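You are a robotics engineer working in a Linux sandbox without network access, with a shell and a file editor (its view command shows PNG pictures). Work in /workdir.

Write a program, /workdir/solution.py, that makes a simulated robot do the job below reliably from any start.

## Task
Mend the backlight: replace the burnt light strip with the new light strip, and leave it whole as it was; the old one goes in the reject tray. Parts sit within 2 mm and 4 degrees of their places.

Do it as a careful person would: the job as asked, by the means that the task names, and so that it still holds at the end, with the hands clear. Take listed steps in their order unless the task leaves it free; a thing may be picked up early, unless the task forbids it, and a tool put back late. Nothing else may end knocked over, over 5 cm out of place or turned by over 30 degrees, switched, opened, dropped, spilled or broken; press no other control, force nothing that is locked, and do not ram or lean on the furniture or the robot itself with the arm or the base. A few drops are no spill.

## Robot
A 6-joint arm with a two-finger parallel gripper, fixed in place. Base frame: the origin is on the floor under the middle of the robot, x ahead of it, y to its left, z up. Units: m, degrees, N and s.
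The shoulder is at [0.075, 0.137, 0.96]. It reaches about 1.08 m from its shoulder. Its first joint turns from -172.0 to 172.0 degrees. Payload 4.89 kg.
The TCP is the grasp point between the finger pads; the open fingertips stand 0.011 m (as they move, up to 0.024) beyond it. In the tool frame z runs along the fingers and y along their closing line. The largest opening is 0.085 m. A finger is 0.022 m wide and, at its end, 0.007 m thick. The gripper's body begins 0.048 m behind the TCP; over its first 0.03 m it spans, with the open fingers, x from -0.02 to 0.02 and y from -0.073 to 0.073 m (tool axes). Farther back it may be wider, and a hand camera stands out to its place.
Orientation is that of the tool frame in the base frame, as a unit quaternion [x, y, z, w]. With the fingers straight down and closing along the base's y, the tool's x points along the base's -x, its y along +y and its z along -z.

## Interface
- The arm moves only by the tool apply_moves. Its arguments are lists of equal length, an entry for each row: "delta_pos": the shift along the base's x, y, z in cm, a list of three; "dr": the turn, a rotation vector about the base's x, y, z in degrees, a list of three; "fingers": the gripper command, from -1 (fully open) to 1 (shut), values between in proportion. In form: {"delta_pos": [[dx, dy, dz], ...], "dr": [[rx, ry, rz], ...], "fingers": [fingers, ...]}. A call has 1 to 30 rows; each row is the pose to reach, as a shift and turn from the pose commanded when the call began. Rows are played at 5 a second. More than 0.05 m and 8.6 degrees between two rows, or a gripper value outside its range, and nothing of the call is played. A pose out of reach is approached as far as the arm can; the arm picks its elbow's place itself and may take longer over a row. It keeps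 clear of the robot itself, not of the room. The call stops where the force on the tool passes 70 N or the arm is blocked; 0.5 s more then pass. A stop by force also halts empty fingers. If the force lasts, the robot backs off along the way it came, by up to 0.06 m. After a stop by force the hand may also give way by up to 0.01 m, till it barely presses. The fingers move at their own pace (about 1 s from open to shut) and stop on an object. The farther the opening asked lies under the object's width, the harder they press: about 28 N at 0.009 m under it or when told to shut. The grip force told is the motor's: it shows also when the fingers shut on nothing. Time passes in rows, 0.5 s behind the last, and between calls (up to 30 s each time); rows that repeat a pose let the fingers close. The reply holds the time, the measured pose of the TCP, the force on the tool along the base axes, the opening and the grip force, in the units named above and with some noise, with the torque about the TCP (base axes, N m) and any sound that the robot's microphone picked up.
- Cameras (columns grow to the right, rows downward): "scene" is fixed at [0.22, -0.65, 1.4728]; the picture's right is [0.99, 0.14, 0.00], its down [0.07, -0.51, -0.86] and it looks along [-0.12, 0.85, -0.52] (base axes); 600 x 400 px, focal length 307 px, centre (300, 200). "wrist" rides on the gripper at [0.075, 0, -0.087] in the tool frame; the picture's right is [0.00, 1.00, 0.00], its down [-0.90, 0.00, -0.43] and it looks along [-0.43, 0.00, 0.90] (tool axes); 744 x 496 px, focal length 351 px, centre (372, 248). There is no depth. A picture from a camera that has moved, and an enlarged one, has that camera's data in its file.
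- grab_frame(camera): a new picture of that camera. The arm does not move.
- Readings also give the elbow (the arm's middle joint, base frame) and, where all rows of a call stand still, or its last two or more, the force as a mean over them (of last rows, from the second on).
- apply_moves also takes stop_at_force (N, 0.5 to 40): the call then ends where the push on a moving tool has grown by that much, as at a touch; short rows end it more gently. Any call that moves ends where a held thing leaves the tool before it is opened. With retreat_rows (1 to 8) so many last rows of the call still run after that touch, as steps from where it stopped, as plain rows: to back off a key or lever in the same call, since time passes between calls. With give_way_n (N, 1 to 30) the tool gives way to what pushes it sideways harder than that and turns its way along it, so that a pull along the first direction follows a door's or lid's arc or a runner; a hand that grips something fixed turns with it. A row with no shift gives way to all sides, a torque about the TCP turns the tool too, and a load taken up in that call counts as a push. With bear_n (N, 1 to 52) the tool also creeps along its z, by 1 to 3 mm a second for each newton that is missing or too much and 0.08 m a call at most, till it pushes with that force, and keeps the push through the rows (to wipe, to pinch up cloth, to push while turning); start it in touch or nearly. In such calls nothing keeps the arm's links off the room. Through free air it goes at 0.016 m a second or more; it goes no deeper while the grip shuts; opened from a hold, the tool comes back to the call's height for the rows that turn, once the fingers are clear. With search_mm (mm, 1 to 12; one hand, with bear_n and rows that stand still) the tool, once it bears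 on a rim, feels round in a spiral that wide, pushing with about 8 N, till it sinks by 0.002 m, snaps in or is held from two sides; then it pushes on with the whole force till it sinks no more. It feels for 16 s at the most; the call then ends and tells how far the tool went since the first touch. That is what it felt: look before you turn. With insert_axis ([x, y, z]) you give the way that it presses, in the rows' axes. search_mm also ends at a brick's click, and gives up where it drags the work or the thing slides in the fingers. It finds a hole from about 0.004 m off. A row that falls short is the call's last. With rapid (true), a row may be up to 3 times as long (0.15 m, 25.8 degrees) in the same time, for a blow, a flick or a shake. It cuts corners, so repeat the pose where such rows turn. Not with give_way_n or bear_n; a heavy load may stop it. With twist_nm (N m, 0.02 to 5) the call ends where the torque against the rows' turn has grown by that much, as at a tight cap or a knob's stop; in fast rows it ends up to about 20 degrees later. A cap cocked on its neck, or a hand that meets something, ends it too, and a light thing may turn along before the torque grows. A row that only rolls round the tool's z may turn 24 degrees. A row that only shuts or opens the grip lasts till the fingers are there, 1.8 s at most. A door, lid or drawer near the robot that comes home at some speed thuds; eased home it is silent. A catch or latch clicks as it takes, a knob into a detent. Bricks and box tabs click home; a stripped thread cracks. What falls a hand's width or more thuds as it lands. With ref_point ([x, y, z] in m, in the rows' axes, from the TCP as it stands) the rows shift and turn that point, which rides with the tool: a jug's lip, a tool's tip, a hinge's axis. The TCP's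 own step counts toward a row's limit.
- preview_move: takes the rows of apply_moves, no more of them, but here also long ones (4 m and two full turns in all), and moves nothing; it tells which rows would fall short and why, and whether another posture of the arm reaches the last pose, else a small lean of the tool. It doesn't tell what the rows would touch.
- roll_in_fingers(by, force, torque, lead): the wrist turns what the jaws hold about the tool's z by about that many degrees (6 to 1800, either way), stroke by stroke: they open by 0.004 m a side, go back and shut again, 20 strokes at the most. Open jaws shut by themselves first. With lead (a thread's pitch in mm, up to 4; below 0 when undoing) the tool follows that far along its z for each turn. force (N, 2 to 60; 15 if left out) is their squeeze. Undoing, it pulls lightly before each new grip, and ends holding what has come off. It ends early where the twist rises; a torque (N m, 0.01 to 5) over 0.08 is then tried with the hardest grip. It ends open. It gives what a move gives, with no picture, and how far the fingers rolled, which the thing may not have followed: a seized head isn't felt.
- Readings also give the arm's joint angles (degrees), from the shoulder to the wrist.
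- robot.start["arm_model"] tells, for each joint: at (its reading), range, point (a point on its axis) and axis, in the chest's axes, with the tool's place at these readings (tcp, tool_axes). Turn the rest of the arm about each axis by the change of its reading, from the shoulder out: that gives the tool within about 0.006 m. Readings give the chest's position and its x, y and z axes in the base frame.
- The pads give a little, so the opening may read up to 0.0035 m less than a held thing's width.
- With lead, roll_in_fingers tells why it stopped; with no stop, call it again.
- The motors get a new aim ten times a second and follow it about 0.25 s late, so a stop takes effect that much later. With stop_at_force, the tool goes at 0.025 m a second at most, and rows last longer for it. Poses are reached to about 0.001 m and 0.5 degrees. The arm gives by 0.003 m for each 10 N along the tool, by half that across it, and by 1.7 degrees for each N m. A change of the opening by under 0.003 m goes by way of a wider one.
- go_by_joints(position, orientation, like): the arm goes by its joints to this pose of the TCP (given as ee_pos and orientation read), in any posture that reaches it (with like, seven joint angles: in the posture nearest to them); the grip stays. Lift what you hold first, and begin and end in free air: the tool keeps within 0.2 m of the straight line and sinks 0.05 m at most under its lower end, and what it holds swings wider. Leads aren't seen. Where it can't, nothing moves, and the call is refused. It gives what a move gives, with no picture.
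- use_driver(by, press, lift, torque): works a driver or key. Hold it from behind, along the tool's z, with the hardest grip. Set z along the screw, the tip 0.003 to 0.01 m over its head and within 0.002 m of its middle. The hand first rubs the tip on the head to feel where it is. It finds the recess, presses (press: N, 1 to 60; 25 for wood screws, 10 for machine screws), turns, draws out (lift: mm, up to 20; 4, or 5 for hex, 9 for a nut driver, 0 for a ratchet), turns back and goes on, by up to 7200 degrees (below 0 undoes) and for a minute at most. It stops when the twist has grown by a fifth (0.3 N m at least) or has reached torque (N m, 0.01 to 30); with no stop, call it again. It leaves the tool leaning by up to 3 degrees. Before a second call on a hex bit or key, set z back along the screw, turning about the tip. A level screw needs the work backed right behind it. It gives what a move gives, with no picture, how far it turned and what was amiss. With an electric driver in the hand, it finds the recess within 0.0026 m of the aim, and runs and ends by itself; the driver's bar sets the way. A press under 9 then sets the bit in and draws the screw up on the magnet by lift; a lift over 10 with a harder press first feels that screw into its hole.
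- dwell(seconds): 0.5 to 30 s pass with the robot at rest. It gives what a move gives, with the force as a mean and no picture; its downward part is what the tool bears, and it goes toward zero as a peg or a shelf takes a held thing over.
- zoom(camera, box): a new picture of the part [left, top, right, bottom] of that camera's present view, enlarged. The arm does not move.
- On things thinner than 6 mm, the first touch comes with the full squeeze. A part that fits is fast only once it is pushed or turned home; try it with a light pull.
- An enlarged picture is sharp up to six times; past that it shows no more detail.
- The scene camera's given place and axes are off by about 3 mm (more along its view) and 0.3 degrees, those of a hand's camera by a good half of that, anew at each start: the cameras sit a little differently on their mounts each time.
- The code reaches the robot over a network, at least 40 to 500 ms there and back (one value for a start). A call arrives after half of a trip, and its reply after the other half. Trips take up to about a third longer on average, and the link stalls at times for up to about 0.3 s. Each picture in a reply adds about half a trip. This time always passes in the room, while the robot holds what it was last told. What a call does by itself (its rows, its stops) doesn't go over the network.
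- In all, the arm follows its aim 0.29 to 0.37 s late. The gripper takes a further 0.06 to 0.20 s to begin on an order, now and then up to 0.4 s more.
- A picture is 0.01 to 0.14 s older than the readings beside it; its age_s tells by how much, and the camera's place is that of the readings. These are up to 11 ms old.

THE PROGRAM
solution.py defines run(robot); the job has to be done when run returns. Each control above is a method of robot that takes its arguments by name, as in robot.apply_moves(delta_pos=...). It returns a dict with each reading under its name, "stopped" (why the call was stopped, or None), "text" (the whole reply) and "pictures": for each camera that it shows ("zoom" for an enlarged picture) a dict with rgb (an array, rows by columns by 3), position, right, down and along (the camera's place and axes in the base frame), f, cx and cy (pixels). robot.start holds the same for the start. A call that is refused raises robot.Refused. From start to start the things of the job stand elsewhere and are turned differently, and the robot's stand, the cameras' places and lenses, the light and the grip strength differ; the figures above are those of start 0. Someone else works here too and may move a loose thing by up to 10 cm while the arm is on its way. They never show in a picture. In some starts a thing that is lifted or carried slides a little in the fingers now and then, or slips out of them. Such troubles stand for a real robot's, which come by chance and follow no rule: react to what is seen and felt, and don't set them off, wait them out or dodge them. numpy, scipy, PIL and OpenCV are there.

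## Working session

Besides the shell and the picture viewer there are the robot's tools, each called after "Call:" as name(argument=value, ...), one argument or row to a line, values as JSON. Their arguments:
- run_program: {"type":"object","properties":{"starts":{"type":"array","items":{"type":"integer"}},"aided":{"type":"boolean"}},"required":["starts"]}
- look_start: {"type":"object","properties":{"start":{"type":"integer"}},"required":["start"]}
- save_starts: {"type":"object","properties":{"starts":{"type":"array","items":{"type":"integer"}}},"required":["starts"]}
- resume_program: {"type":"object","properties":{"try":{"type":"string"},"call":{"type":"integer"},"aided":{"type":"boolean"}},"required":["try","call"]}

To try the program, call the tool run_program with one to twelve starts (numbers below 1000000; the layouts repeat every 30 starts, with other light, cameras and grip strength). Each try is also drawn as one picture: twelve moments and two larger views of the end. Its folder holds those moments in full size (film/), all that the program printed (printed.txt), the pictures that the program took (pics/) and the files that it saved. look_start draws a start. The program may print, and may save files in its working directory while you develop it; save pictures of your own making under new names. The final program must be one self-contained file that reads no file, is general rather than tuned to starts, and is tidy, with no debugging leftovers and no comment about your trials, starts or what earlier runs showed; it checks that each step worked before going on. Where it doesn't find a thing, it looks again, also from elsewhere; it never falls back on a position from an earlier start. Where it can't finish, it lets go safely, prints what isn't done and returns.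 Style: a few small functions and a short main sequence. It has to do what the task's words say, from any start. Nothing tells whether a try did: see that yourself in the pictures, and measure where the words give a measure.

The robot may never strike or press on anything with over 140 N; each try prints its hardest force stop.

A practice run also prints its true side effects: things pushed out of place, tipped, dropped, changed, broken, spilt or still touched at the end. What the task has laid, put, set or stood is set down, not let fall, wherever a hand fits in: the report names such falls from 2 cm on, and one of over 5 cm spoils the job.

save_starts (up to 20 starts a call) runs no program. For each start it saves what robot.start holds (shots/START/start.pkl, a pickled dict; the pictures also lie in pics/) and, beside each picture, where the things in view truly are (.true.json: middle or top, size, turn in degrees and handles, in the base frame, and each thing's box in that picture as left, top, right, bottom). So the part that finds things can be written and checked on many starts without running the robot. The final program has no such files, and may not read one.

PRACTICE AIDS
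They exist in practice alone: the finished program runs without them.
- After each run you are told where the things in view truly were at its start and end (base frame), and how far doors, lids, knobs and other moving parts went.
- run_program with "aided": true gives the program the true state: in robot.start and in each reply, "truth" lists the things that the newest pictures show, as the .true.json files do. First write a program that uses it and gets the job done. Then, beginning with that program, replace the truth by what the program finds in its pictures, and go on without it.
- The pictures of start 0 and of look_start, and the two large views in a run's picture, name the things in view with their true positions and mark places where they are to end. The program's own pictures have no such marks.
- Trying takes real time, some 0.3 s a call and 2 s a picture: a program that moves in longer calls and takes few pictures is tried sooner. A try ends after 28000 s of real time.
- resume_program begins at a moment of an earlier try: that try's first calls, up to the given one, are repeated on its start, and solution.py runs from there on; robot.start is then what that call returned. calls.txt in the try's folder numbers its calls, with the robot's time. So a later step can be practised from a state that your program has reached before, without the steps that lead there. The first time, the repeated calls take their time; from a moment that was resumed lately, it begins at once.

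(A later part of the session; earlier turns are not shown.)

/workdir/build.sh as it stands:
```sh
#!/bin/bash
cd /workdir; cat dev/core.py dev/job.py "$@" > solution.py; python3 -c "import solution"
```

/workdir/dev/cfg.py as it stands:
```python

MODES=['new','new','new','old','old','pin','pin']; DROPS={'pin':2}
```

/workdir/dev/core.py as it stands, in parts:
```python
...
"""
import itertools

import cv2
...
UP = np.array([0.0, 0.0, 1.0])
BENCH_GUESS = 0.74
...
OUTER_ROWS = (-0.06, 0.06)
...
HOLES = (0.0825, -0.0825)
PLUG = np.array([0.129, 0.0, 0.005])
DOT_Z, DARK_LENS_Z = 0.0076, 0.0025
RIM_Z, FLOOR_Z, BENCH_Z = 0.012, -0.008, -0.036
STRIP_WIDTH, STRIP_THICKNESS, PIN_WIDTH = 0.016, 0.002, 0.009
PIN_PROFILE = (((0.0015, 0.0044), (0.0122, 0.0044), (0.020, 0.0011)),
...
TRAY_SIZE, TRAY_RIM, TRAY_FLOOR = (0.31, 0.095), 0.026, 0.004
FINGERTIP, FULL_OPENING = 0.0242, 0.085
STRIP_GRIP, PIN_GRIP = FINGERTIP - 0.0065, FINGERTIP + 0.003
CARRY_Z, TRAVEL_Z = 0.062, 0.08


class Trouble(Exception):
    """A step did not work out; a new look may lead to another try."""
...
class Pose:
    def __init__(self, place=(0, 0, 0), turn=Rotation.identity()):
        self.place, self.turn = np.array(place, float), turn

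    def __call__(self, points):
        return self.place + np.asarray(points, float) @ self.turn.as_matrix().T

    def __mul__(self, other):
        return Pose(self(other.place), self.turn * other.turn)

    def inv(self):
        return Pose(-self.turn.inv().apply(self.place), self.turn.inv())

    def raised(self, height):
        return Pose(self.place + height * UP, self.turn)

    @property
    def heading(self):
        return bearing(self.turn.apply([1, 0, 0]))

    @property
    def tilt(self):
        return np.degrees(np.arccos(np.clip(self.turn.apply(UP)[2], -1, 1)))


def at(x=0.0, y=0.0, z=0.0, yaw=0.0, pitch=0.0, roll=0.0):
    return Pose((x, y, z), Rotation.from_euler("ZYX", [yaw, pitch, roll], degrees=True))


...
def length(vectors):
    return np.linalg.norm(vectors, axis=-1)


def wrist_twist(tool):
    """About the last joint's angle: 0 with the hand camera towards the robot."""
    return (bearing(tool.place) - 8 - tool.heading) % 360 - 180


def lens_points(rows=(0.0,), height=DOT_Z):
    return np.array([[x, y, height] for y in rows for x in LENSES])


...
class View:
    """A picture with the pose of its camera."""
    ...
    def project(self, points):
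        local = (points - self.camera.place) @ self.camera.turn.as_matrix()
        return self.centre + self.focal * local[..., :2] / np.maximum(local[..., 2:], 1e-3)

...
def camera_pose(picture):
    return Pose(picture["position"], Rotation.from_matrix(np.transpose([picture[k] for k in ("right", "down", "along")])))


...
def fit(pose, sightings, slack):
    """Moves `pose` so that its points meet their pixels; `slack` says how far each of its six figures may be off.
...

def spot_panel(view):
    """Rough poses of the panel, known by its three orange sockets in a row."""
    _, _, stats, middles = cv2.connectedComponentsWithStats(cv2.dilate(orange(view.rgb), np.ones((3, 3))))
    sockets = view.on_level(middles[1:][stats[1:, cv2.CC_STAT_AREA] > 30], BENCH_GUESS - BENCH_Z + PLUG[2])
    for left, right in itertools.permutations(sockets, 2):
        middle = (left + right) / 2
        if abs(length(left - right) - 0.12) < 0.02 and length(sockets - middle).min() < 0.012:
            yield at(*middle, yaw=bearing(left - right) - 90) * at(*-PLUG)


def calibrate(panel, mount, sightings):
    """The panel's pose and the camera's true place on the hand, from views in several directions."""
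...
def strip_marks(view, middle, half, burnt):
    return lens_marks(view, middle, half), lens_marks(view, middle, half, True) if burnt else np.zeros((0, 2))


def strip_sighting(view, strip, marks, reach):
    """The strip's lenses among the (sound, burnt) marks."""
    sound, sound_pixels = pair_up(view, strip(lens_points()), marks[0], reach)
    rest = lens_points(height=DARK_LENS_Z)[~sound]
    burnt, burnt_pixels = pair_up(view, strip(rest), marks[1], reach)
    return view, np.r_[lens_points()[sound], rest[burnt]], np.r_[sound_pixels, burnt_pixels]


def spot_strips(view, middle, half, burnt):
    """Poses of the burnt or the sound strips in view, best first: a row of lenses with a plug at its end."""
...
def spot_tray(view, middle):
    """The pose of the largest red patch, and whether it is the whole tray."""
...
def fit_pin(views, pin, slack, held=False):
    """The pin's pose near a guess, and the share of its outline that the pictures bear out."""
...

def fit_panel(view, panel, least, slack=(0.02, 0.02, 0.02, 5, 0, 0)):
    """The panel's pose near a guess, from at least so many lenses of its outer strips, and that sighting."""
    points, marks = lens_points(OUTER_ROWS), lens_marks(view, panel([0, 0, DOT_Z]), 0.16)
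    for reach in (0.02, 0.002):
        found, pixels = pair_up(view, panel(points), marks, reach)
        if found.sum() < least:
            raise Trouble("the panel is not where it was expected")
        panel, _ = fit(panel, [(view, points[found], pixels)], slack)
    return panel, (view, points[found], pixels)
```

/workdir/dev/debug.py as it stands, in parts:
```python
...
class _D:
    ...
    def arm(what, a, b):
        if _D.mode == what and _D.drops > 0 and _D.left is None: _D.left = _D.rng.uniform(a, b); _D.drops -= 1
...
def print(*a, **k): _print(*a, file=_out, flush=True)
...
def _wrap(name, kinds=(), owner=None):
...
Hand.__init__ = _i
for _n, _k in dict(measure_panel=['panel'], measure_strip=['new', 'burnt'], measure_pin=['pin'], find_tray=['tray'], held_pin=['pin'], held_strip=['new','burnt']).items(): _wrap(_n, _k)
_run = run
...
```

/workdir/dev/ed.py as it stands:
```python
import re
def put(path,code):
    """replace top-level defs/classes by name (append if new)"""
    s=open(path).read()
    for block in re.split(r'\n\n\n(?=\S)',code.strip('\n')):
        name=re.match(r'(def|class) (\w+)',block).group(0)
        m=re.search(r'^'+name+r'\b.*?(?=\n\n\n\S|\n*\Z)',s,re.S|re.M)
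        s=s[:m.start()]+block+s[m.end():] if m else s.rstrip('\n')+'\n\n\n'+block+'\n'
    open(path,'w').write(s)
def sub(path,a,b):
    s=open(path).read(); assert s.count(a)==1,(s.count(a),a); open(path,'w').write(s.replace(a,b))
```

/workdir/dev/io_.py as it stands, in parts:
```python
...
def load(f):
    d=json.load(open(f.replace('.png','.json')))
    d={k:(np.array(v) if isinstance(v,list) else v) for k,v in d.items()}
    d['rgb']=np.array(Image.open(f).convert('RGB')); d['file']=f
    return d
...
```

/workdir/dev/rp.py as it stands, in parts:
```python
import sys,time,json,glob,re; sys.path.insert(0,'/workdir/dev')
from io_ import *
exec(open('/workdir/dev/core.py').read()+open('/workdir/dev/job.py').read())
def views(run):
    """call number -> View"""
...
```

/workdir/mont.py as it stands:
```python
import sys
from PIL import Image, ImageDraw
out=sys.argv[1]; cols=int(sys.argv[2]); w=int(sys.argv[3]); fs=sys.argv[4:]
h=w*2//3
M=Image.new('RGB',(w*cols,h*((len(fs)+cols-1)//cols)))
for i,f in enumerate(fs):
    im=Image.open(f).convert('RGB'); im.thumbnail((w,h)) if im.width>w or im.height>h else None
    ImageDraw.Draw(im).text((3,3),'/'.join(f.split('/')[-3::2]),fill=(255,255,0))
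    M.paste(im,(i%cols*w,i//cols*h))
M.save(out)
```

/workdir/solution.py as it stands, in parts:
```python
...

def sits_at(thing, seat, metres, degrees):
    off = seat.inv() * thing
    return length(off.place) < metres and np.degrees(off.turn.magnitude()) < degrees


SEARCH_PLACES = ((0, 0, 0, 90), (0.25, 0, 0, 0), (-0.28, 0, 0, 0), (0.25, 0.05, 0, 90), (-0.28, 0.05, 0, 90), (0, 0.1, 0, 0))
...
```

View /workdir/start0/pics/000_wrist.png

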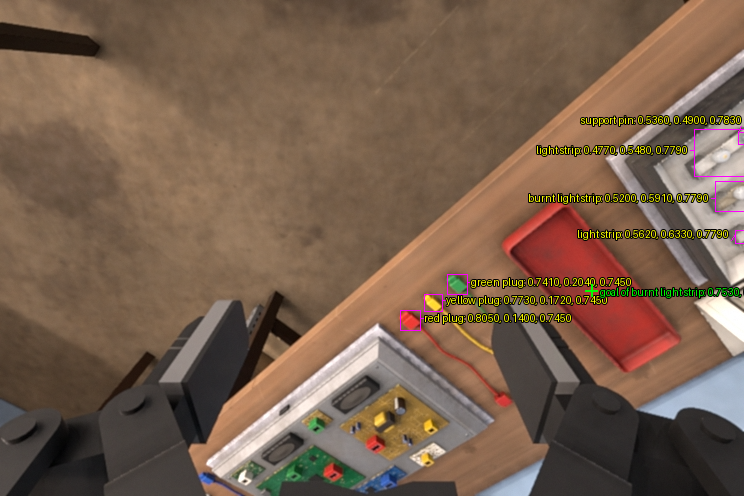

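```bash
cd /workdir && ls runs | tail -30 && ls runs/018_start12 runs/018_start12/film && cat runs/018_start12/dbg.txt | cut -c1-220
```

```text
017_start4
017_start5
017_start6
017_start7
017_start8
017_start9
018_start12
018_start13
018_start14
018_start15
018_start16
018_start17
018_start18
018_start19
018_start20
018_start21
018_start22
018_start23
019_start0
019_start1
019_start10
019_start11
019_start12
019_start13
019_start14
019_start3
019_start4
019_start5
019_start6
019_start8
runs/018_start12:
calls.txt
dbg.txt
film
film.png
log.json
pics
printed.txt
solution.py

runs/018_start12/film:
00_0s.png
01_16s.png
02_42s.png
03_63s.png
04_88s.png
05_109s.png
06_141s.png
07_168s.png
08_213s.png
09_251s.png
10_316s.png
11_354s.png
panel (484.3,484.3,775.9)h135.0t0.0 mount (75.3,-0.5,-88.5) (90.07,-0.33,-25.45)
#5-16 measure_panel (0.0,0.0,0.0)h0.0t0.0  TRUE bac(-0.0,0.4,-6.9)h0t0
#16-21 measure_pin (82.5,0.0,0.7)h-0.0t0.9  TRUE sup(82.7,-0.2,7.1)h0t0 sup(-82.7,-0.3,7.1)h0t0
  #26 46s (82.4,0.1,38.1) F (-0.2,-0.4,0.0) w 0.0089 pop 
#30-35 measure_pin (-82.7,0.3,0.4)h0.0t0.1  TRUE sup(82.0,0.5,12.1)h1t2 sup(-82.0,0.4,7.1)h0t0
  #40 77s (-82.9,0.1,38.9) F (-0.7,-0.5,1.4) w 0.0087 pop 
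#44-49 measure_strip (0.5,0.2,-0.0)h-0.2t0.3  TRUE new(255.3,-0.1,-18.9)h90t0 bur(-0.0,0.4,3.1)h0t0
#58-59 held_strip was (0.2,0.0,18.0) is (0.2,0.0,18.0) (-0.0,0.0,-0.0) TRUE [('(-0.6,-0.2,14.5)', 0)]
  #61 121s (-136.4,70.9,31.8) F (0.6,0.0,0.4) w 0.0158   the force on 
#67-72 measure_strip (255.0,0.2,-22.0)h90.0t0.1  TRUE new(255.3,-0.1,-18.9)h90t0 bur(-136.5,70.4,17.1)h45t0
#81-82 held_strip was (0.1,0.0,18.3) is (-0.3,0.0,18.7) (-0.0,0.3,0.0) TRUE [('(-0.3,0.5,15.8)', 0)]
  #84 172s (0.1,0.4,18.4) F (0.3,0.0,0.5) w 0.0162   the force on 
#87-92 measure_strip (0.1,0.4,0.1)h0.1t0.1  TRUE new(-0.0,0.4,3.1)h0t0 bur(-136.5,70.4,17.1)h45t0
#92-98 measure_strip (-136.3,70.2,12.6)h44.5t0.7  TRUE new(-0.0,0.4,3.1)h0t0 bur(-136.5,70.4,17.1)h45t0
#98-103 measure_pin (-77.4,129.1,14.7)h44.5t0.8  TRUE sup(-77.9,129.1,20.1)h46t0 sup(-195.2,13.1,20.1)h45t0
#112-113 held_pin was (0.2,0.0,27.4) is (0.2,-0.0,27.7) (0.0,0.1,0.0) TRUE [('(0.1,0.0,20.8)', 0)]
  #116 233s (82.2,1.0,35.9) F (1.5,1.2,0.1) w 0.0087   the force on 
  #117 238s (82.3,0.9,27.6) F (1.2,0.5,0.7) w 0.0087 snap  the force on 
#120-125 measure_pin (82.6,0.7,0.5)h0.0t0.8  TRUE sup(82.7,1.2,6.1)h1t0
#125-131 measure_pin (-194.5,13.8,13.8)h44.5t0.4  TRUE sup(82.7,1.2,6.1)h1t0 sup(-194.5,13.8,20.1)h45t0
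#140-141 held_pin was (-0.1,-0.0,27.1) is (-0.1,-0.0,27.3) (0.0,-0.1,0.0) TRUE [('(-0.2,0.6,20.7)', 0)]
  #144 285s (-82.5,0.3,34.6) F (0.5,-1.1,-0.3) w 0.0089   the force on 
  #145 289s (-82.5,0.6,27.0) F (0.1,0.3,0.7) w 0.0089 snap  the force on 
#148-153 measure_pin (-82.8,0.1,0.0)h-0.0t1.1  TRUE sup(-82.0,0.4,6.1)h0t0
#153-156 find_tray (-319.8,5.6,-32.0)h-95.1t0.0  TRUE rej(-322.5,7.3,-31.9)h-5tNone rej(-322.5,7.3,-22.9)h-5t0
#156-160 measure_strip (-135.8,71.0,13.0)h44.6t0.6  TRUE new(-0.0,0.4,3.1)h0t0 bur(-136.5,71.8,17.1)h45t0
#169-170 held_strip was (0.5,-0.0,17.7) is (0.5,0.0,17.7) (0.0,0.0,-0.0) TRUE [('(0.4,0.4,13.7)', 0)]
  #171 341s (-319.5,4.7,-7.7) F (-0.8,0.7,-0.1) w 0.0159   the force on 
END 177 calls 353.5 s  TRUE new(-0.0,0.4,3.1)h0t0 sup(-82.0,0.4,6.1)h0t0 bur(-318.9,5.2,-26.9)h85t0
```

View /workdir/runs/018_start12/film.png

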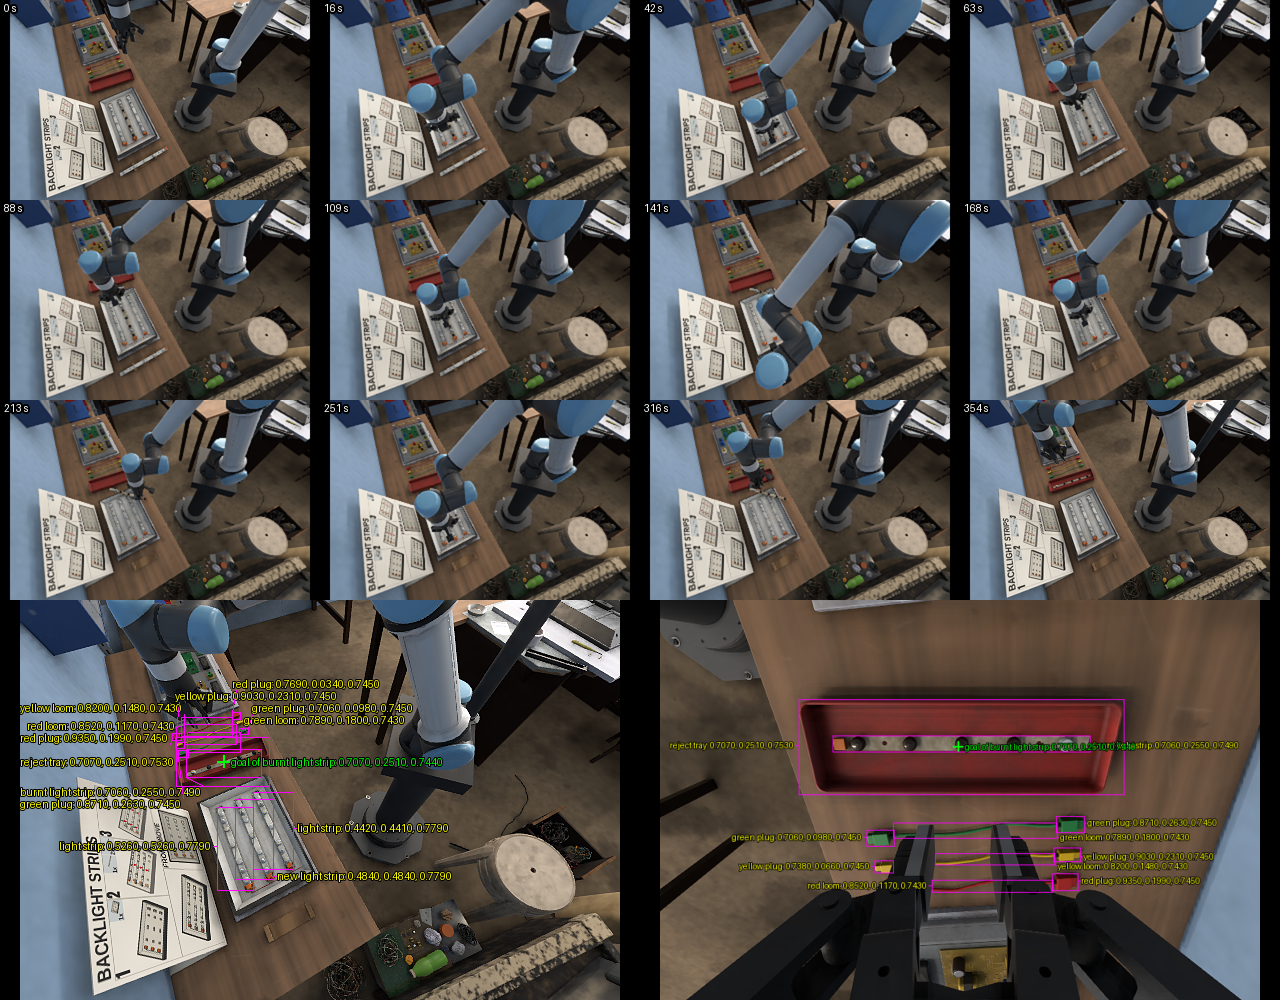

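```bash
cd /workdir && ls runs | head -20; ls runs/001*/pics | head -30; python3 -c "
from PIL import Image
im=Image.open('start0/pics/000_scene.png'); print(im.size)
"; ls shots | head -40; cat runs/018_start12/printed.txt
```

```text
002_start1
004_start0
005_start0
006_start0
007_start0
008_start0
009_start3
010_start0
011_start0
012_start0
013_start0
014_start0
014_start1
015_start0
015_start1
016_start0
016_start1
017_start0
017_start1
017_start10
(600, 400)
0
1
10
11
12
13
14
15
16
17
18
19
2
20
21
22
23
24
25
26
27
28
29
3
4
5
6
7
8
9ls: cannot access 'runs/001*/pics': No such file or directory
```

```bash
cd /workdir && ls runs/002_start1/pics runs/004_start0/pics | grep png; python3 -c "
from PIL import Image
im=Image.open('runs/018_start12/film/11_354s.png'); print(im.size)
"
```

```text
000_scene.png
000_wrist.png
000_scene.png
000_wrist.png
002_wrist.png
003_zoom.png
004_zoom.png
005_zoom.png
006_zoom.png
009_wrist.png
011_wrist.png
013_wrist.png
016_wrist.png
(640, 400)
```

```bash
cd /workdir && python3 mont.py /tmp/a.png 2 700 runs/004_start0/pics/003_zoom.png runs/004_start0/pics/004_zoom.png runs/004_start0/pics/005_zoom.png runs/004_start0/pics/006_zoom.png
```

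```text
(no output)
```

View /tmp/a.png

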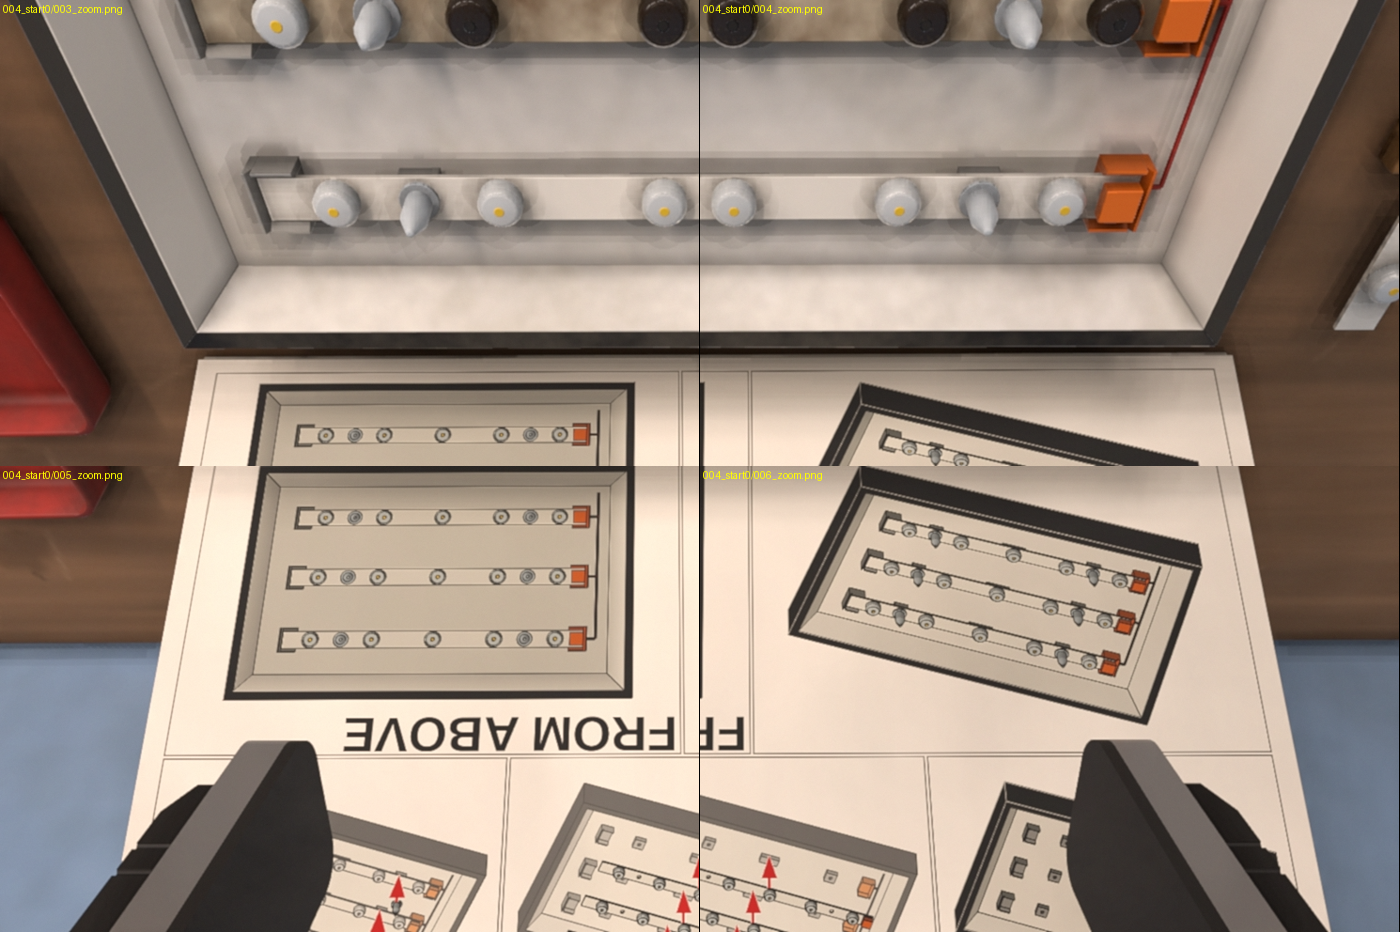

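```bash
cd /workdir && grep -h -B2 -A3 "left the tool" runs/017_start2/dbg.txt runs/017_start9/dbg.txt | cut -c1-200; python3 - <<'E'
import json,glob,re,numpy as np
# burnt row in all layouts
for s in range(30):
    T=[]
    for f in glob.glob(f'/workdir/shots/{s}/pics/*.true.json'): 
        d=json.load(open(f)); T+= d if isinstance(d,list) else d.get('things',[])
    g=lambda n:[np.array(t.get('centre',t.get('top'))) for t in T if t['name'].startswith(n)]
    b,p,n=g('burnt'),g('backlight'),g('new')
    print(s, np.round((b[0]-p[0])*1e3) if b and p else None, np.round(p[0],3) if p else None, end=' | ')
print()
rows=[]
for f in sorted(glob.glob('/workdir/runs/018_*/dbg.txt')):
    L=[l for l in open(f) if 'measure_pin' in l]
    for k in (0,1,3,5):
        m=re.search(r'measure_pin \(([-\d.]+),([-\d.]+),([-\d.]+)\)h\S+?t([\d.]+)',L[k]); x,y,z,t=map(float,m.groups()); rows.append((k,abs(x)-82.5,y,z,t))
r=np.array(rows)
for sel in (r[:,0]<2,r[:,0]>2): print(r[sel,1:].mean(0).round(2),r[sel,1:].std(0).round(2),r[sel,1:].min(0).round(2),r[sel,1:].max(0).round(2))
E
```

```text
  #57 100s (-135.1,71.0,34.4) F (0.4,-0.2,0.5) w 0.0164   the force on 
#63-68 measure_strip (255.0,0.3,-21.9)h90.1t0.0  TRUE new(255.2,0.6,-19.6)h90t0 bur(-135.9,70.3,16.4)h45t0
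  #77 138s (247.6,-0.1,63.2) F (1.1,0.0,0.8) w 0.0001   the held thing left the tool; the commanded pose is now the measured one
TROUBLE a move was stopped (stopped in row 3: the held thing left the tool; the commanded pose is now the measured one)
END 81 calls 141.0 s  TRUE new(224.1,0.6,-28.6)h90t96 sup(-194.5,12.9,19.4)h45t0 bur(-135.9,70.3,16.4)h45t0 bac(-0.1,-0.3,-7.6)h0t0
--
  #36 64s (-82.3,-0.6,38.2) F (0.2,-0.8,0.5) w 0.0089 pop 
#40-45 measure_strip (0.5,-0.6,-0.3)h-0.2t0.4  TRUE new(254.5,1.0,-19.5)h90t0 bur(-0.1,0.0,2.5)h0t0
  #54 101s (-117.2,59.1,61.9) F (0.6,0.2,-0.3) w 0.0001   the held thing left the tool; the commanded pose is now the measured one
TROUBLE a move was stopped (stopped in row 12: the held thing left the tool; the commanded pose is now the measured one)
END 58 calls 105.1 s  TRUE new(254.5,1.0,-19.5)h90t0 sup(-3.2,70.7,14.5)h28t10 sup(-152.8,3.7,20.5)h24t10 bur(-77.3,35.8,13.5)h24t10 bac(-0.1,0.0,-7.5)h0t0
0 None None | 1 None None | 2 None None | 3 [ 0.  0. 10.] [0.52  0.378 0.769] | 4 [ 0.  0. 10.] [0.484 0.484 0.769] | 5 [ 0.  0. 10.] [0.52  0.449 0.769] | 6 None None | 7 [ 0.  0. 10.] [0.484 0.414 0.769] | 8 None None | 9 [ 0.  0. 10.] [0.555 0.555 0.769] | 10 [ 0.  0. 10.] [0.52  0.52  0.769] | 11 [ 0.  0. 10.] [0.59  0.52  0.769] | 12 [ 0.  0. 10.] [0.484 0.484 0.769] | 13 None None | 14 None None | 15 [ 0.  0. 10.] [0.484 0.484 0.769] | 16 None None | 17 [ 0.  0. 10.] [0.59  0.52  0.769] | 18 [ 0.  0. 10.] [0.52  0.449 0.769] | 19 [ 0.  0. 10.] [0.449 0.52  0.769] | 20 None None | 21 None None | 22 [ 0.  0. 10.] [0.484 0.555 0.769] | 23 None None | 24 None None | 25 None None | 26 [ 0.  0. 10.] [0.555 0.414 0.769] | 27 None None | 28 [ 0.  0. 10.] [0.555 0.555 0.769] | 29 None None | 
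[0.05 0.02 0.32 0.38] [0.13 0.17 0.31 0.28] [-0.2 -0.3 -0.2  0.1] [0.3 0.3 1.1 1.1]
[ 0.07 -0.   -0.02  0.83] [0.17 0.24 0.32 0.61] [-0.2 -0.4 -0.5  0.1] [0.4 0.7 0.7 2.4]
```

```bash
cd /workdir && cp dev/job.py dev/job_old.py && cp dev/core.py dev/core_old.py && cat > dev/job.py <<'E'


# ---------------------------------------------------------------- the hand

class Hand:
    """The gripper and its camera."""

    def __init__(self, robot):
        self.robot, self.reply = robot, robot.start
        self.aim, self.opening, self.safe_z, self.taken_at = self.pose, FULL_OPENING, self.pose.place[2], None
        self.mount = self.pose.inv() * camera_pose(robot.start["pictures"]["wrist"])

    @property
    def pose(self):
        return Pose(self.reply["ee_pos"], Rotation.from_quat(self.reply["orientation"]))

    def call(self, control, **arguments):
        try:
            return getattr(self.robot, control)(**arguments)
        except self.robot.Refused as refusal:
            raise Trouble(f"{control} was refused: {refusal}")

    def look(self, middle=None, span=None):
        """A picture, enlarged to show `span` metres around `middle` if these are given."""
        if middle is None:
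            return View(self.call("grab_frame", camera="wrist")["pictures"]["wrist"], self.pose, self.mount)
        whole = View(self.robot.start["pictures"]["wrist"], self.pose, self.mount)
        size = np.array(whole.rgb.shape[1::-1])
        box = size * np.clip(span * whole.focal / length(middle - whole.camera.place) / size[1], 1 / 6, 1)
        corner = np.clip(whole.project(middle) - box / 2, 0, size - box).astype(int)
        reply = self.call("zoom", camera="wrist", box=[int(v) for v in np.r_[corner, corner + box]])
        return View(reply["pictures"]["zoom"], self.pose, self.mount)

    def move(self, goal, pace=0.03, touch=None, rest=2):
        """Goes straight to `goal` at `pace` metres a row, or till it feels `touch` newtons. Tells whether it got there."""
        start, way = self.aim, self.aim.way_to(goal)
        rows = max(1, int(np.ceil(max(length(way[0]) / pace, length(way[1]) / min(8, 500 * pace)))))
        shares = np.minimum(np.arange(1, min(rows + rest, 30) + 1) / rows, 1)
        self.reply = self.call(
            "apply_moves", delta_pos=np.outer(shares, 100 * way[0]).tolist(), dr=np.outer(shares, way[1]).tolist(),
            fingers=[1 - 2 * self.opening / FULL_OPENING] * len(shares), **({"stop_at_force": touch} if touch else {}))
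        stopped, self.aim = self.reply["stopped"], start.moved(shares[-1] * way)
        if stopped:
            whole, done = (np.r_[shift, spin / 500] for shift, spin in (way, start.way_to(self.pose)))
            self.aim = start.moved(np.clip(done @ whole / (whole @ whole + 1e-12), 0, shares[-1]) * way)
            if "as was asked" in stopped:
                return False
        if stopped or length(self.pose.place - self.aim.place) > 0.02:
            self.aim = self.pose
            raise Trouble(f"a move was {stopped or 'out of reach'}")
        return rows + rest <= 30 or self.move(goal, pace, touch, rest)

    def travel(self, goal, z=None, pace=0.03):
        """Goes over to `goal` no lower than `z`, turning the way that the wrist can."""
        z = max(self.safe_z if z is None else z, goal.place[2])
        if self.aim.place[2] < z - 0.003:
            self.move(self.aim.raised(z - self.aim.place[2]), pace, rest=0)
        twist = wrist_twist(goal) - wrist_twist(self.aim)
        if abs(twist) > 130:
            self.move(self.aim.moved([0 * UP, -twist / 2 * UP]), pace, rest=0)
        if goal.place[2] < z - 0.003:
            self.move(goal.raised(z - goal.place[2]), pace, rest=0)
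        self.move(goal, pace)

    def lower(self, goal):
        """Comes down to `goal`, at last slowly, or onto what is in the way. Tells how far short it stopped."""
        if self.move(goal.raised(0.006), 0.005, 2.5, rest=0) and self.move(goal, 0.001, 2.5):
            return 0.0
        return self.pose.place[2] - goal.place[2]

    def settle(self, goal):
        """Comes down to `goal` again and again till the sticky joints leave the tool right over it."""
        for _ in range(6):
            self.move(goal.raised(0.004), 0.002, rest=0)
            self.move(goal, 0.001)
            self.aim.place += 0.4 * (self.pose.place - self.aim.place)
            if length((self.pose.place - goal.place)[:2]) < 0.0005:
                break

    def set_fingers(self, opening):
        self.opening = opening
        self.move(self.aim, rest=5)

    def grip(self, goals, width):
        """Grips at the first of the goals where the fingers find room, and gives that goal."""
        self.opening = width + 0.011
        for goal in goals:
            self.travel(goal.raised(0.03), None if length((goal.place - self.aim.place)[:2]) > 0.01 else 0)
            self.set_fingers(self.opening)
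            short = self.lower(goal)
            if short < 0.0055:
                if short:
                    self.move(self.aim.raised(0.0005), 0.001)
                self.set_fingers(0.0)
                self.taken_at = self.pose
                self.check_grip(width)
                return goal
        raise Trouble("the fingers find no room")

    def check_grip(self, width):
        if abs(self.reply["width"] - width) > 0.003:
            raise Trouble("the part is not in the fingers as it should be")

    def let_go(self):
        self.taken_at = None
        self.set_fingers(max(self.reply["width"], PIN_WIDTH) + 0.011)
        self.move(self.aim.raised(0.012), 0.003, rest=0)
        self.move(self.aim.raised(max(0.0, self.safe_z - self.aim.place[2])), 0.015)

    def empty(self):
        """Puts what the fingers still hold back where they took it."""
        if self.taken_at is not None:
            if self.reply["width"] > 0.003:
                if length((self.taken_at.place - self.aim.place)[:2]) > 0.003:
                    self.travel(self.taken_at.raised(0.02), pace=0.015)
                self.move(self.taken_at, 0.002, 2.5)
            self.let_go()


def above(thing, height, back=0.0):
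    """The tool pointing down over a thing, the camera towards the thing's x."""
    return at(*thing.place, yaw=thing.heading) * at(-back, 0, height, roll=180)


def handy(thing, limit=130):
    """The thing's frame, turned half round where the wrist could not follow it."""
    return thing * at(yaw=180 * (abs(wrist_twist(thing)) > limit))


def survey(hand, thing, height, lean=0):
    """A picture from that height with the thing in the part of the view that the fingers leave free."""
    hand.opening = FULL_OPENING
    stand = at(*thing.place, yaw=handy(thing, 110).heading, roll=lean)
    hand.travel(stand * at(0.25 * height - 0.075, 0, height - 0.087, roll=180))
    return hand.look()


# ---------------------------------------------------------------- finding things

def places_around(panel, *first):
    """Where to aim the camera in a search: the places given, then the panel and the bench around it."""
    return [*first, *(panel * at(x, y, yaw=yaw) for x, y, yaw in SEARCH_PLACES)]


def find_panel(hand):
    start = hand.aim.raised(max(0, BENCH_GUESS + 0.35 - hand.aim.place[2]))
    for turn in (0, 50, -50, 100, -100):
        with contextlib.suppress(Trouble):
            hand.move(start * at(yaw=-turn, pitch=-15))
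            for guess in spot_panel(hand.look(), BENCH_GUESS - BENCH_Z):
                with contextlib.suppress(Trouble):
                    return measure_panel(hand, fit_panel(hand.look(guess.place, 0.3), guess, 5)[0])
    raise Trouble("the panel was not found")


def measure_panel(hand, panel):
    hand.safe_z, sightings = panel.place[2] + TRAVEL_Z, []
    for x, yaw, lean in ((0, 90, 25), (0.05, 180, 0), (0, 90, -25), (-0.07, 0, 0), (0.07, 0, 0)):
        panel, sighting = fit_panel(survey(hand, panel * at(x, yaw=yaw), 0.22 if lean else 0.18, lean), panel, 3)
        sightings.append(sighting)
    panel, hand.mount = calibrate(panel, hand.mount, sightings)
    return panel


def follow_panel(hand, panel):
    """Where the panel lies now: it is loose on the bench."""
    for place in places_around(panel, panel * at(yaw=90)):
        view = survey(hand, place, 0.22)
        for guess in spot_panel(view, panel.place[2]):
            with contextlib.suppress(Trouble):
                found, _ = fit_panel(view, guess, 4, ON_BENCH)
                if length(found.place - place.place) > 0.02:
                    found, _ = fit_panel(survey(hand, found * at(yaw=90), 0.22), found, 4, ON_BENCH)
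                return found
    raise Trouble("the panel was not found again")


def measure_strip(hand, strip, burnt):
    """The strip's exact pose, from across it and from along it."""
    sightings = []
    for yaw, least in ((90, 4), (0, 2)):
        view = survey(hand, strip * at(yaw=yaw), 0.19)
        sighting = strip_sighting(view, strip, strip_marks(view, strip([0, 0, DOT_Z]), 0.14, burnt), 0.012)
        if len(sighting[1]) < least:
            raise Trouble("the strip is not where it was expected")
        sightings.append(sighting)
        strip, misses = fit(strip, sightings, [0.02, 0.02, 0.02, 10, 5, 0])
    if misses.max() > 7:
        raise Trouble("the views of the strip do not agree")
    return strip


def find_strip(hand, panel, burnt, *first):
    for place in places_around(panel, *first):
        for strip in spot_strips(survey(hand, place, 0.3), place.place, 0.32, burnt):
            if not any(sits_at(strip, panel * at(0, row), 0.012, 6) for row in OUTER_ROWS):
                with contextlib.suppress(Trouble):
                    return measure_strip(hand, strip, burnt)
                break
    raise Trouble(f"the {'burnt' if burnt else 'new'} strip was not found")


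def find_tray(hand, panel):
    """The middle of the reject tray's floor."""
    for place in places_around(panel, panel * at(-0.3)):
        for _ in range(3):
            tray, whole = spot_tray(survey(hand, place, 0.3), np.r_[place.place[:2], panel.place[2] + BENCH_Z + TRAY_RIM])
            if tray is None:
                break
            if whole and length((tray.place - place.place)[:2]) < 0.08:
                return tray.raised(TRAY_FLOOR - TRAY_RIM)
            place = tray * at(yaw=90)
    raise Trouble("the reject tray was not found")


def measure_pin(hand, pin):
    """The pose of an upright pin near a guess, seen from right above and at a slant; None if there is none."""
    hand.opening, views = 0.03, []
    for back in (0.075, 0.0):
        hand.travel(above(pin, 0.055, back), z=None if back else 0)
        views.append(hand.look(pin([0, 0, 0.008]), 0.04))
    pin, share = fit_pin(views, pin, [0.003, 0.003, 0.005, 0, 10, 10])
    return pin if share > 0.6 else None


def held_strip(view, held):
    """Where the new strip really sits in the fingers."""
    strip = view.tool * held
    sighting = strip_sighting(view, strip, strip_marks(view, strip([0, 0, DOT_Z]), 0.14, False), 0.015)
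    return view.tool.inv() * fit(strip, [sighting], [0.003, 0.0005, 0.002, 2, 2, 5])[0]


def held_pin(hand, held, slack):
    """Where the pin really sits in the fingers."""
    pin = hand.pose * held
    pin, share = fit_pin([hand.look(pin([0, 0, 0.008]), 0.03)], pin, slack, True)
    return hand.pose.inv() * pin if share > 0.6 else held


# ---------------------------------------------------------------- handling things

def carry_strip(hand, panel, strip, goal):
    """Picks the strip up and holds it over the goal. Gives its pose in the fingers."""
    tool = hand.grip([handy(strip) * at(x, 0, STRIP_GRIP, roll=180) for x in STRIP_HOLDS], STRIP_WIDTH)
    held = Pose(hand.pose.inv()(strip.place) * [1, 0, 1], (tool.inv() * strip).turn)
    if not hand.move(hand.aim.raised(0.012), 0.002, 6, rest=0):
        raise Trouble("the strip is held fast")
    z, over = panel.place[2] + STRIP_CARRY_Z, goal * held.inv()
    hand.move(above(hand.aim, max(0.0, z - hand.aim.place[2])), 0.008, rest=0)
    hand.travel(over.raised(z - over.place[2]), z, 0.015)
    hand.check_grip(STRIP_WIDTH)
    return held


def lay_strip(hand, held, goal):
    hand.lower((goal * held.inv()).raised(-0.005))
    hand.let_go()


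def unsnap_pin(hand, seat):
    """Pulls a pin out of its catch and leaves it standing loose in its hole."""
    for _ in range(3):
        pin = measure_pin(hand, seat.raised(0.0025))
        if pin is None or pin.place[2] - seat.place[2] > 0.003:
            return
        hand.grip([above(pin, PIN_GRIP)], PIN_WIDTH)
        gripped = hand.aim
        hand.move(gripped.raised(0.011), 0.001)
        hand.move(gripped.raised(0.003), 0.001)
        hand.let_go()
    raise Trouble("a pin does not come loose")


def carry_pin(hand, panel, pin, goal):
    """Picks the pin up and holds it over the goal. Gives its pose in the fingers."""
    hand.grip([above(pin, PIN_GRIP)], PIN_WIDTH)
    held = at(*hand.pose.inv()(pin.place) * [1, 0, 1], roll=180)
    hand.move(hand.aim.raised(0.014), 0.001, rest=0)
    hand.travel(above(goal, PIN_CARRY_Z), panel.place[2] + PIN_CARRY_Z, 0.015)
    hand.check_grip(PIN_WIDTH)
    return held


def press_pin(hand, held, seat):
    """Feels for the hole with the held pin and presses it home."""
    slack = [0, 0, 0.003, 0, 10, 0]
    for x, y in ((0, 0), (0, 0), (1, 0), (-1, 0), (0, 1), (0, -1), (2, 0), (-2, 0)):
        hand.move((seat * held.inv()).raised(0.017), 0.005)
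        held = held_pin(hand, held, slack)
        goal = seat * at(x * 0.0012, y * 0.0012) * held.inv()
        hand.settle(goal.raised(0.0105))
        hand.move(goal.raised(-0.006), 0.001, 2)
        touch = hand.pose.place[2]
        hand.move(goal.raised(-0.007), 0.001, 13)
        if "snap" in hand.reply.get("heard", "") or touch - hand.pose.place[2] > 0.0035:
            return hand.let_go()
        held.place[2], slack = touch - seat.place[2] - PIN_STEM, [0.003, 0, 0, 0, 10, 0]
    raise Trouble("a pin does not go into its hole")


# ---------------------------------------------------------------- the job
# Each step looks first: it returns True if its work is done, and else does it.

def take_out_burnt_strip(hand, panel):
    strip, parking = find_strip(hand, panel, True), panel * at(*PARKING)
    if sits_at(strip, parking, 0.008, 4):
        return True
    if sits_at(strip, panel, 0.006, 4):
        for hole in HOLES:
            unsnap_pin(hand, panel * at(hole))
    lay_strip(hand, carry_strip(hand, panel, strip, parking), parking)


def lay_in_new_strip(hand, panel):
    strip = find_strip(hand, panel, False)
    if sits_at(strip, panel, 0.0014, 0.7):
        return True
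    held = carry_strip(hand, panel, strip, panel)
    view = hand.look()
    lay_strip(hand, held_strip(view, held), fit_panel(view, panel, 3, NUDGED)[0])


def fasten(hole, hand, panel):
    pin = measure_pin(hand, panel * at(hole, 0, 0.001))
    if pin and sits_at(pin, panel * at(hole), 0.0016, 3):
        return True
    pin = pin or measure_pin(hand, find_strip(hand, panel, True) * at(hole))
    if not pin:
        raise Trouble("a pin is missing")
    held = carry_pin(hand, panel, pin, panel * at(hole))
    press_pin(hand, held, fit_panel(hand.look(), panel, 3, NUDGED)[0] * at(hole))


def discard_burnt_strip(hand, panel):
    tray = handy(find_tray(hand, panel), 90).raised(STRIP_THICKNESS)
    strip = find_strip(hand, panel, True, tray * at(yaw=90))
    if (abs(tray.inv()(strip(lens_points(height=0)))) < (0.13, 0.035, 0.008)).all():
        return True
    lay_strip(hand, carry_strip(hand, panel, handy(strip), tray), tray)


def achieve(step, hand, panel):
    """Repeats a step till it is seen to be done. Gives the panel's newest pose."""
    for _ in range(TRIES):
        try:
            hand.empty()
            panel = follow_panel(hand, panel)
            if step(hand, panel):
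                return panel
        except Trouble as trouble:
            print(f"Looking again: {trouble}.")
    raise Trouble(f"no success in {TRIES} tries")


def run(robot):
    hand = Hand(robot)
    steps = {"take the burnt strip out": take_out_burnt_strip,
             "lay the new strip in": lay_in_new_strip,
             "press the first pin in": functools.partial(fasten, HOLES[0]),
             "press the second pin in": functools.partial(fasten, HOLES[1]),
             "put the burnt strip in the reject tray": discard_burnt_strip}
    try:
        panel = find_panel(hand)
        for name in list(steps):
            panel = achieve(steps[name], hand, panel)
            del steps[name]
        print("The backlight is mended.")
    except Trouble as trouble:
        with contextlib.suppress(Trouble):
            hand.empty()
        print(f"Stopped: {trouble}. Not done: {'; '.join(steps)}.")
E
python3 - <<'E'
import sys; sys.path.insert(0,'/workdir/dev')
from ed import *
C='/workdir/dev/core.py'
sub(C,'import itertools\n','import contextlib\nimport functools\nimport itertools\n')
sub(C,'STRIP_WIDTH, STRIP_THICKNESS, PIN_WIDTH = 0.016, 0.002, 0.009','STRIP_WIDTH, STRIP_THICKNESS, PIN_WIDTH, PIN_STEM = 0.016, 0.002, 0.009, 0.0067')
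sub(C,'CARRY_Z, TRAVEL_Z = 0.062, 0.08\n','''STRIP_HOLDS = (0.0, 0.028, -0.028, 0.055, -0.055)
STRIP_CARRY_Z, PIN_CARRY_Z, TRAVEL_Z = 0.049, 0.062, 0.08
PARKING = (-0.136, 0.071, RIM_Z + STRIP_THICKNESS, 45)
SEARCH_PLACES = ((0, 0, 90), (0.25, 0, 0), (-0.28, 0, 0), (0.25, 0.05, 90), (-0.28, 0.05, 90), (0, 0.1, 0))
TRIES = 6

# How far x, y, z, yaw, pitch and roll of a guess at the panel may be off.
ROUGH, ON_BENCH, NUDGED = (0.02, 0.02, 0.02, 5, 0, 0), (0.02, 0.02, 0, 5, 0, 0), (0.003, 0.003, 0, 0.5, 0, 0)
''')
sub(C,'slack=(0.02, 0.02, 0.02, 5, 0, 0)','slack=ROUGH')
sub(C,'''    @property
    def heading(self):''','''    def way_to(self, other):
        """The shift and the rotation vector, in degrees, that lead to the other pose."""
        return np.array([other.place - self.place, (other.turn * self.turn.inv()).as_rotvec(degrees=True)])

    def moved(self, way):
        return Pose(self.place + way[0], Rotation.from_rotvec(way[1], degrees=True) * self.turn)

    @property
    def heading(self):''')
sub(C,'def spot_panel(view):\n    """Rough poses of the panel,','def spot_panel(view, z):\n    """Rough poses of the panel at that height,')
sub(C,'BENCH_GUESS - BENCH_Z + PLUG[2])','z + PLUG[2])')
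sub(C,'def wrist_twist(tool):','''def sits_at(thing, seat, metres, degrees):
    return bool((length(seat.way_to(thing)) < (metres, degrees)).all())


def wrist_twist(tool):''')
D='/workdir/dev/debug.py'
sub(D,"for _n, _k in dict(measure_panel=['panel'],","""_cs, _cp = carry_strip, carry_pin
def carry_strip(hand, panel, strip, goal):
    far = length((strip.place - goal.place)[:2])
    if far > 0.1: _D.arm('new' if goal is panel else 'old' if goal.place[2] > panel.place[2] else 'tray', 0.02, far + 0.02)
    return _cs(hand, panel, strip, goal)
def carry_pin(hand, panel, pin, goal):
    _D.arm('pin', 0.015, length((pin.place - goal.place)[:2]) + 0.02)
    return _cp(hand, panel, pin, goal)
for _n in ('take_out_burnt_strip', 'lay_in_new_strip', 'fasten', 'discard_burnt_strip'): _wrap(_n)
for _n, _k in dict(measure_panel=['panel'], follow_panel=['panel'],""")
E
echo -e "\nMODES=[]; DROPS={}" > dev/cfg.py; ./build.sh dev/debug.py dev/cfg.py
```

```text
(no output)
```

Call:
run_program(
  starts=[2,7,9,24],
  aided=true,
)

```text
start 2: the program ran to its end; ended at 571 s after 328 calls; force stops 0; side effects: none; picture: runs/020_start2/film.png
truly, at the start (base frame, m): light strip middle [0.477, 0.477, 0.779], turned -45.0 degrees; new light strip middle [0.339, 0.7, 0.757], turned 45.0 degrees; light strip middle [0.562, 0.562, 0.779], turned -45.0 degrees; support pin middle [0.419, 0.536, 0.783], turned -45.0 degrees; support pin middle [0.536, 0.419, 0.783], turned -45.0 degrees; support pin middle [0.461, 0.578, 0.783], turned -45.0 degrees; support pin middle [0.578, 0.461, 0.783], turned -45.0 degrees; support pin middle [0.504, 0.62, 0.783], turned -45.0 degrees; burnt light strip middle [0.52, 0.52, 0.779], turned -45.0 degrees;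 reject tray top [0.734, 0.323, 0.744], turned -42.0 degrees
truly, at the end (base frame, m): light strip middle [0.477, 0.477, 0.779], turned -45.0 degrees; new light strip middle [0.52, 0.52, 0.779], turned -45.0 degrees; light strip middle [0.562, 0.562, 0.779], turned -45.0 degrees; support pin middle [0.578, 0.461, 0.782], turned -44.0 degrees; burnt light strip middle [0.733, 0.325, 0.749], turned 48.0 degrees; reject tray top [0.734, 0.323, 0.744], turned -42.0 degrees; reject tray middle [0.734, 0.323, 0.753], turned -42.0 degrees; green loom middle [0.824, 0.215, 0.743]; green plug middle [0.907, 0.298, 0.745], turned -45.0 degrees; yellow loom middle [0.856, 0.184, 0.743]; yellow plug middle [0.938, 0.267, 0.745], turned -45.0 degrees; green plug middle [0.741, 0.133, 0.745], turned -45.0 degrees; red loom middle [0.887, 0.152, 0.743]; red plug middle [0.97, 0.235, 0.745], turned -45.0 degrees; yellow plug middle [0.773, 0.101, 0.745], turned -45.0 degrees; red plug middle [0.805, 0.069, 0.745], turned -45.0 degrees

start 7: the program ran to its end; ended at 808 s after 502 calls; force stops 0; side effects: none; picture: runs/020_start7/film.png
truly, at the start (base frame, m): light strip middle [0.442, 0.371, 0.779], turned -45.0 degrees; new light strip middle [0.304, 0.594, 0.757], turned 45.0 degrees; light strip middle [0.527, 0.456, 0.779], turned -45.0 degrees; support pin middle [0.384, 0.43, 0.783], turned -45.0 degrees; support pin middle [0.5, 0.313, 0.783], turned -45.0 degrees; support pin middle [0.426, 0.472, 0.783], turned -45.0 degrees; support pin middle [0.543, 0.355, 0.783], turned -45.0 degrees; support pin middle [0.468, 0.514, 0.783], turned -45.0 degrees; support pin middle [0.585, 0.398, 0.783], turned -45.0 degrees; burnt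 light strip middle [0.484, 0.414, 0.779], turned -45.0 degrees; reject tray top [0.753, 0.284, 0.744], turned -46.0 degrees; backlight panel middle [0.484, 0.414, 0.769], turned -45.0 degrees; leaflet middle [0.65, 0.579, 0.883], turned -45.0 degrees
truly, at the end (base frame, m): light strip middle [0.442, 0.371, 0.779], turned -45.0 degrees; new light strip middle [0.484, 0.413, 0.779], turned -45.0 degrees; light strip middle [0.527, 0.456, 0.779], turned -45.0 degrees; support pin middle [0.543, 0.355, 0.782], turned -45.0 degrees; burnt light strip middle [0.756, 0.29, 0.749], turned 44.0 degrees; reject tray top [0.753, 0.284, 0.744], turned -46.0 degrees; reject tray middle [0.753, 0.284, 0.753], turned -46.0 degrees; green plug middle [0.871, 0.192, 0.745], turned -45.0 degrees; green loom middle [0.789, 0.109, 0.743]; yellow plug middle [0.903, 0.161, 0.745], turned -45.0 degrees; yellow loom middle [0.82, 0.078, 0.743]; red plug middle [0.935, 0.129, 0.745], turned -45.0 degrees; red loom middle [0.852, 0.046, 0.743]; green plug middle [0.706, 0.027, 0.745], turned -45.0 degrees; leaflet middle [0.65, 0.579, 0.883], turned -45.0 degrees; yellow plug middle [0.738, -0.005, 0.745], turned -45.0 degrees

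start 9: the program ran to its end; ended at 733 s after 404 calls; force stops 0; side effects: none; picture: runs/020_start9/film.png
truly, at the start (base frame, m): light strip middle [0.513, 0.513, 0.779], turned -45.0 degrees; new light strip middle [0.375, 0.735, 0.757], turned 45.0 degrees; light strip middle [0.597, 0.598, 0.779], turned -45.0 degrees; support pin middle [0.454, 0.571, 0.783], turned -45.0 degrees; support pin middle [0.571, 0.454, 0.783], turned -45.0 degrees; support pin middle [0.497, 0.614, 0.783], turned -45.0 degrees; support pin middle [0.613, 0.497, 0.783], turned -45.0 degrees; support pin middle [0.656, 0.539, 0.783], turned -45.0 degrees; burnt light strip middle [0.555, 0.555, 0.779], turned -45.0 degrees; reject tray top [0.822, 0.403, 0.744], turned -47.0 degrees; backlight panel middle [0.555, 0.555, 0.769], turned -45.0 degrees
truly, at the end (base frame, m): light strip middle [0.513, 0.513, 0.779], turned -45.0 degrees; new light strip middle [0.555, 0.555, 0.779], turned -45.0 degrees; light strip middle [0.598, 0.598, 0.779], turned -45.0 degrees; support pin middle [0.613, 0.497, 0.782], turned -44.0 degrees; burnt light strip middle [0.821, 0.405, 0.749], turned 43.0 degrees; reject tray top [0.822, 0.403, 0.744], turned -47.0 degrees; reject tray middle [0.822, 0.403, 0.753], turned -47.0 degrees; green plug middle [0.942, 0.334, 0.745], turned -45.0 degrees; green loom middle [0.859, 0.251, 0.743]; yellow plug middle [0.974, 0.302, 0.745], turned -45.0 degrees; yellow loom middle [0.891, 0.219, 0.743]; red plug middle [1.005, 0.27, 0.745], turned -45.0 degrees; leaflet middle [0.718, 0.723, 0.883], turned -44.0 degrees; backlight panel middle [0.555, 0.555, 0.769], turned -45.0 degrees

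start 24: the program ran to its end; ended at 633 s after 344 calls; force stops 0; side effects: none; picture: runs/020_start24/film.png
truly, at the start (base frame, m): light strip middle [0.477, 0.336, 0.779], turned -45.0 degrees; new light strip middle [0.339, 0.559, 0.757], turned 45.0 degrees; light strip middle [0.562, 0.421, 0.779], turned -45.0 degrees; support pin middle [0.536, 0.278, 0.783], turned -45.0 degrees; support pin middle [0.578, 0.32, 0.783], turned -45.0 degrees; support pin middle [0.62, 0.362, 0.783], turned -45.0 degrees; burnt light strip middle [0.52, 0.378, 0.779], turned -45.0 degrees; reject tray top [0.789, 0.211, 0.744], turned -34.0 degrees; green plug middle [0.741, -0.008, 0.745], turned -45.0 degrees; yellow plug middle [0.773, -0.04, 0.745], turned -45.0 degrees; red plug middle [0.805, -0.072, 0.745], turned -45.0 degrees; green loom middle [0.824, 0.074, 0.743]
truly, at the end (base frame, m): light strip middle [0.477, 0.336, 0.779], turned -45.0 degrees; new light strip middle [0.52, 0.378, 0.779], turned -45.0 degrees; light strip middle [0.562, 0.421, 0.779], turned -45.0 degrees; support pin middle [0.578, 0.32, 0.782], turned -45.0 degrees; burnt light strip middle [0.788, 0.213, 0.749], turned 56.0 degrees; reject tray top [0.789, 0.211, 0.744], turned -34.0 degrees; reject tray middle [0.789, 0.211, 0.753], turned -34.0 degrees; green plug middle [0.907, 0.157, 0.745], turned -45.0 degrees; green loom middle [0.824, 0.074, 0.743]; yellow plug middle [0.938, 0.125, 0.745], turned -45.0 degrees; yellow loom middle [0.856, 0.042, 0.743]; red plug middle [0.97, 0.093, 0.745], turned -45.0 degrees; red loom middle [0.887, 0.011, 0.743]; green plug middle [0.741, -0.008, 0.745], turned -45.0 degrees; yellow plug middle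 [0.773, -0.04, 0.745], turned -45.0 degrees; leaflet middle [0.675, 0.538, 0.883], turned -46.0 degrees
```

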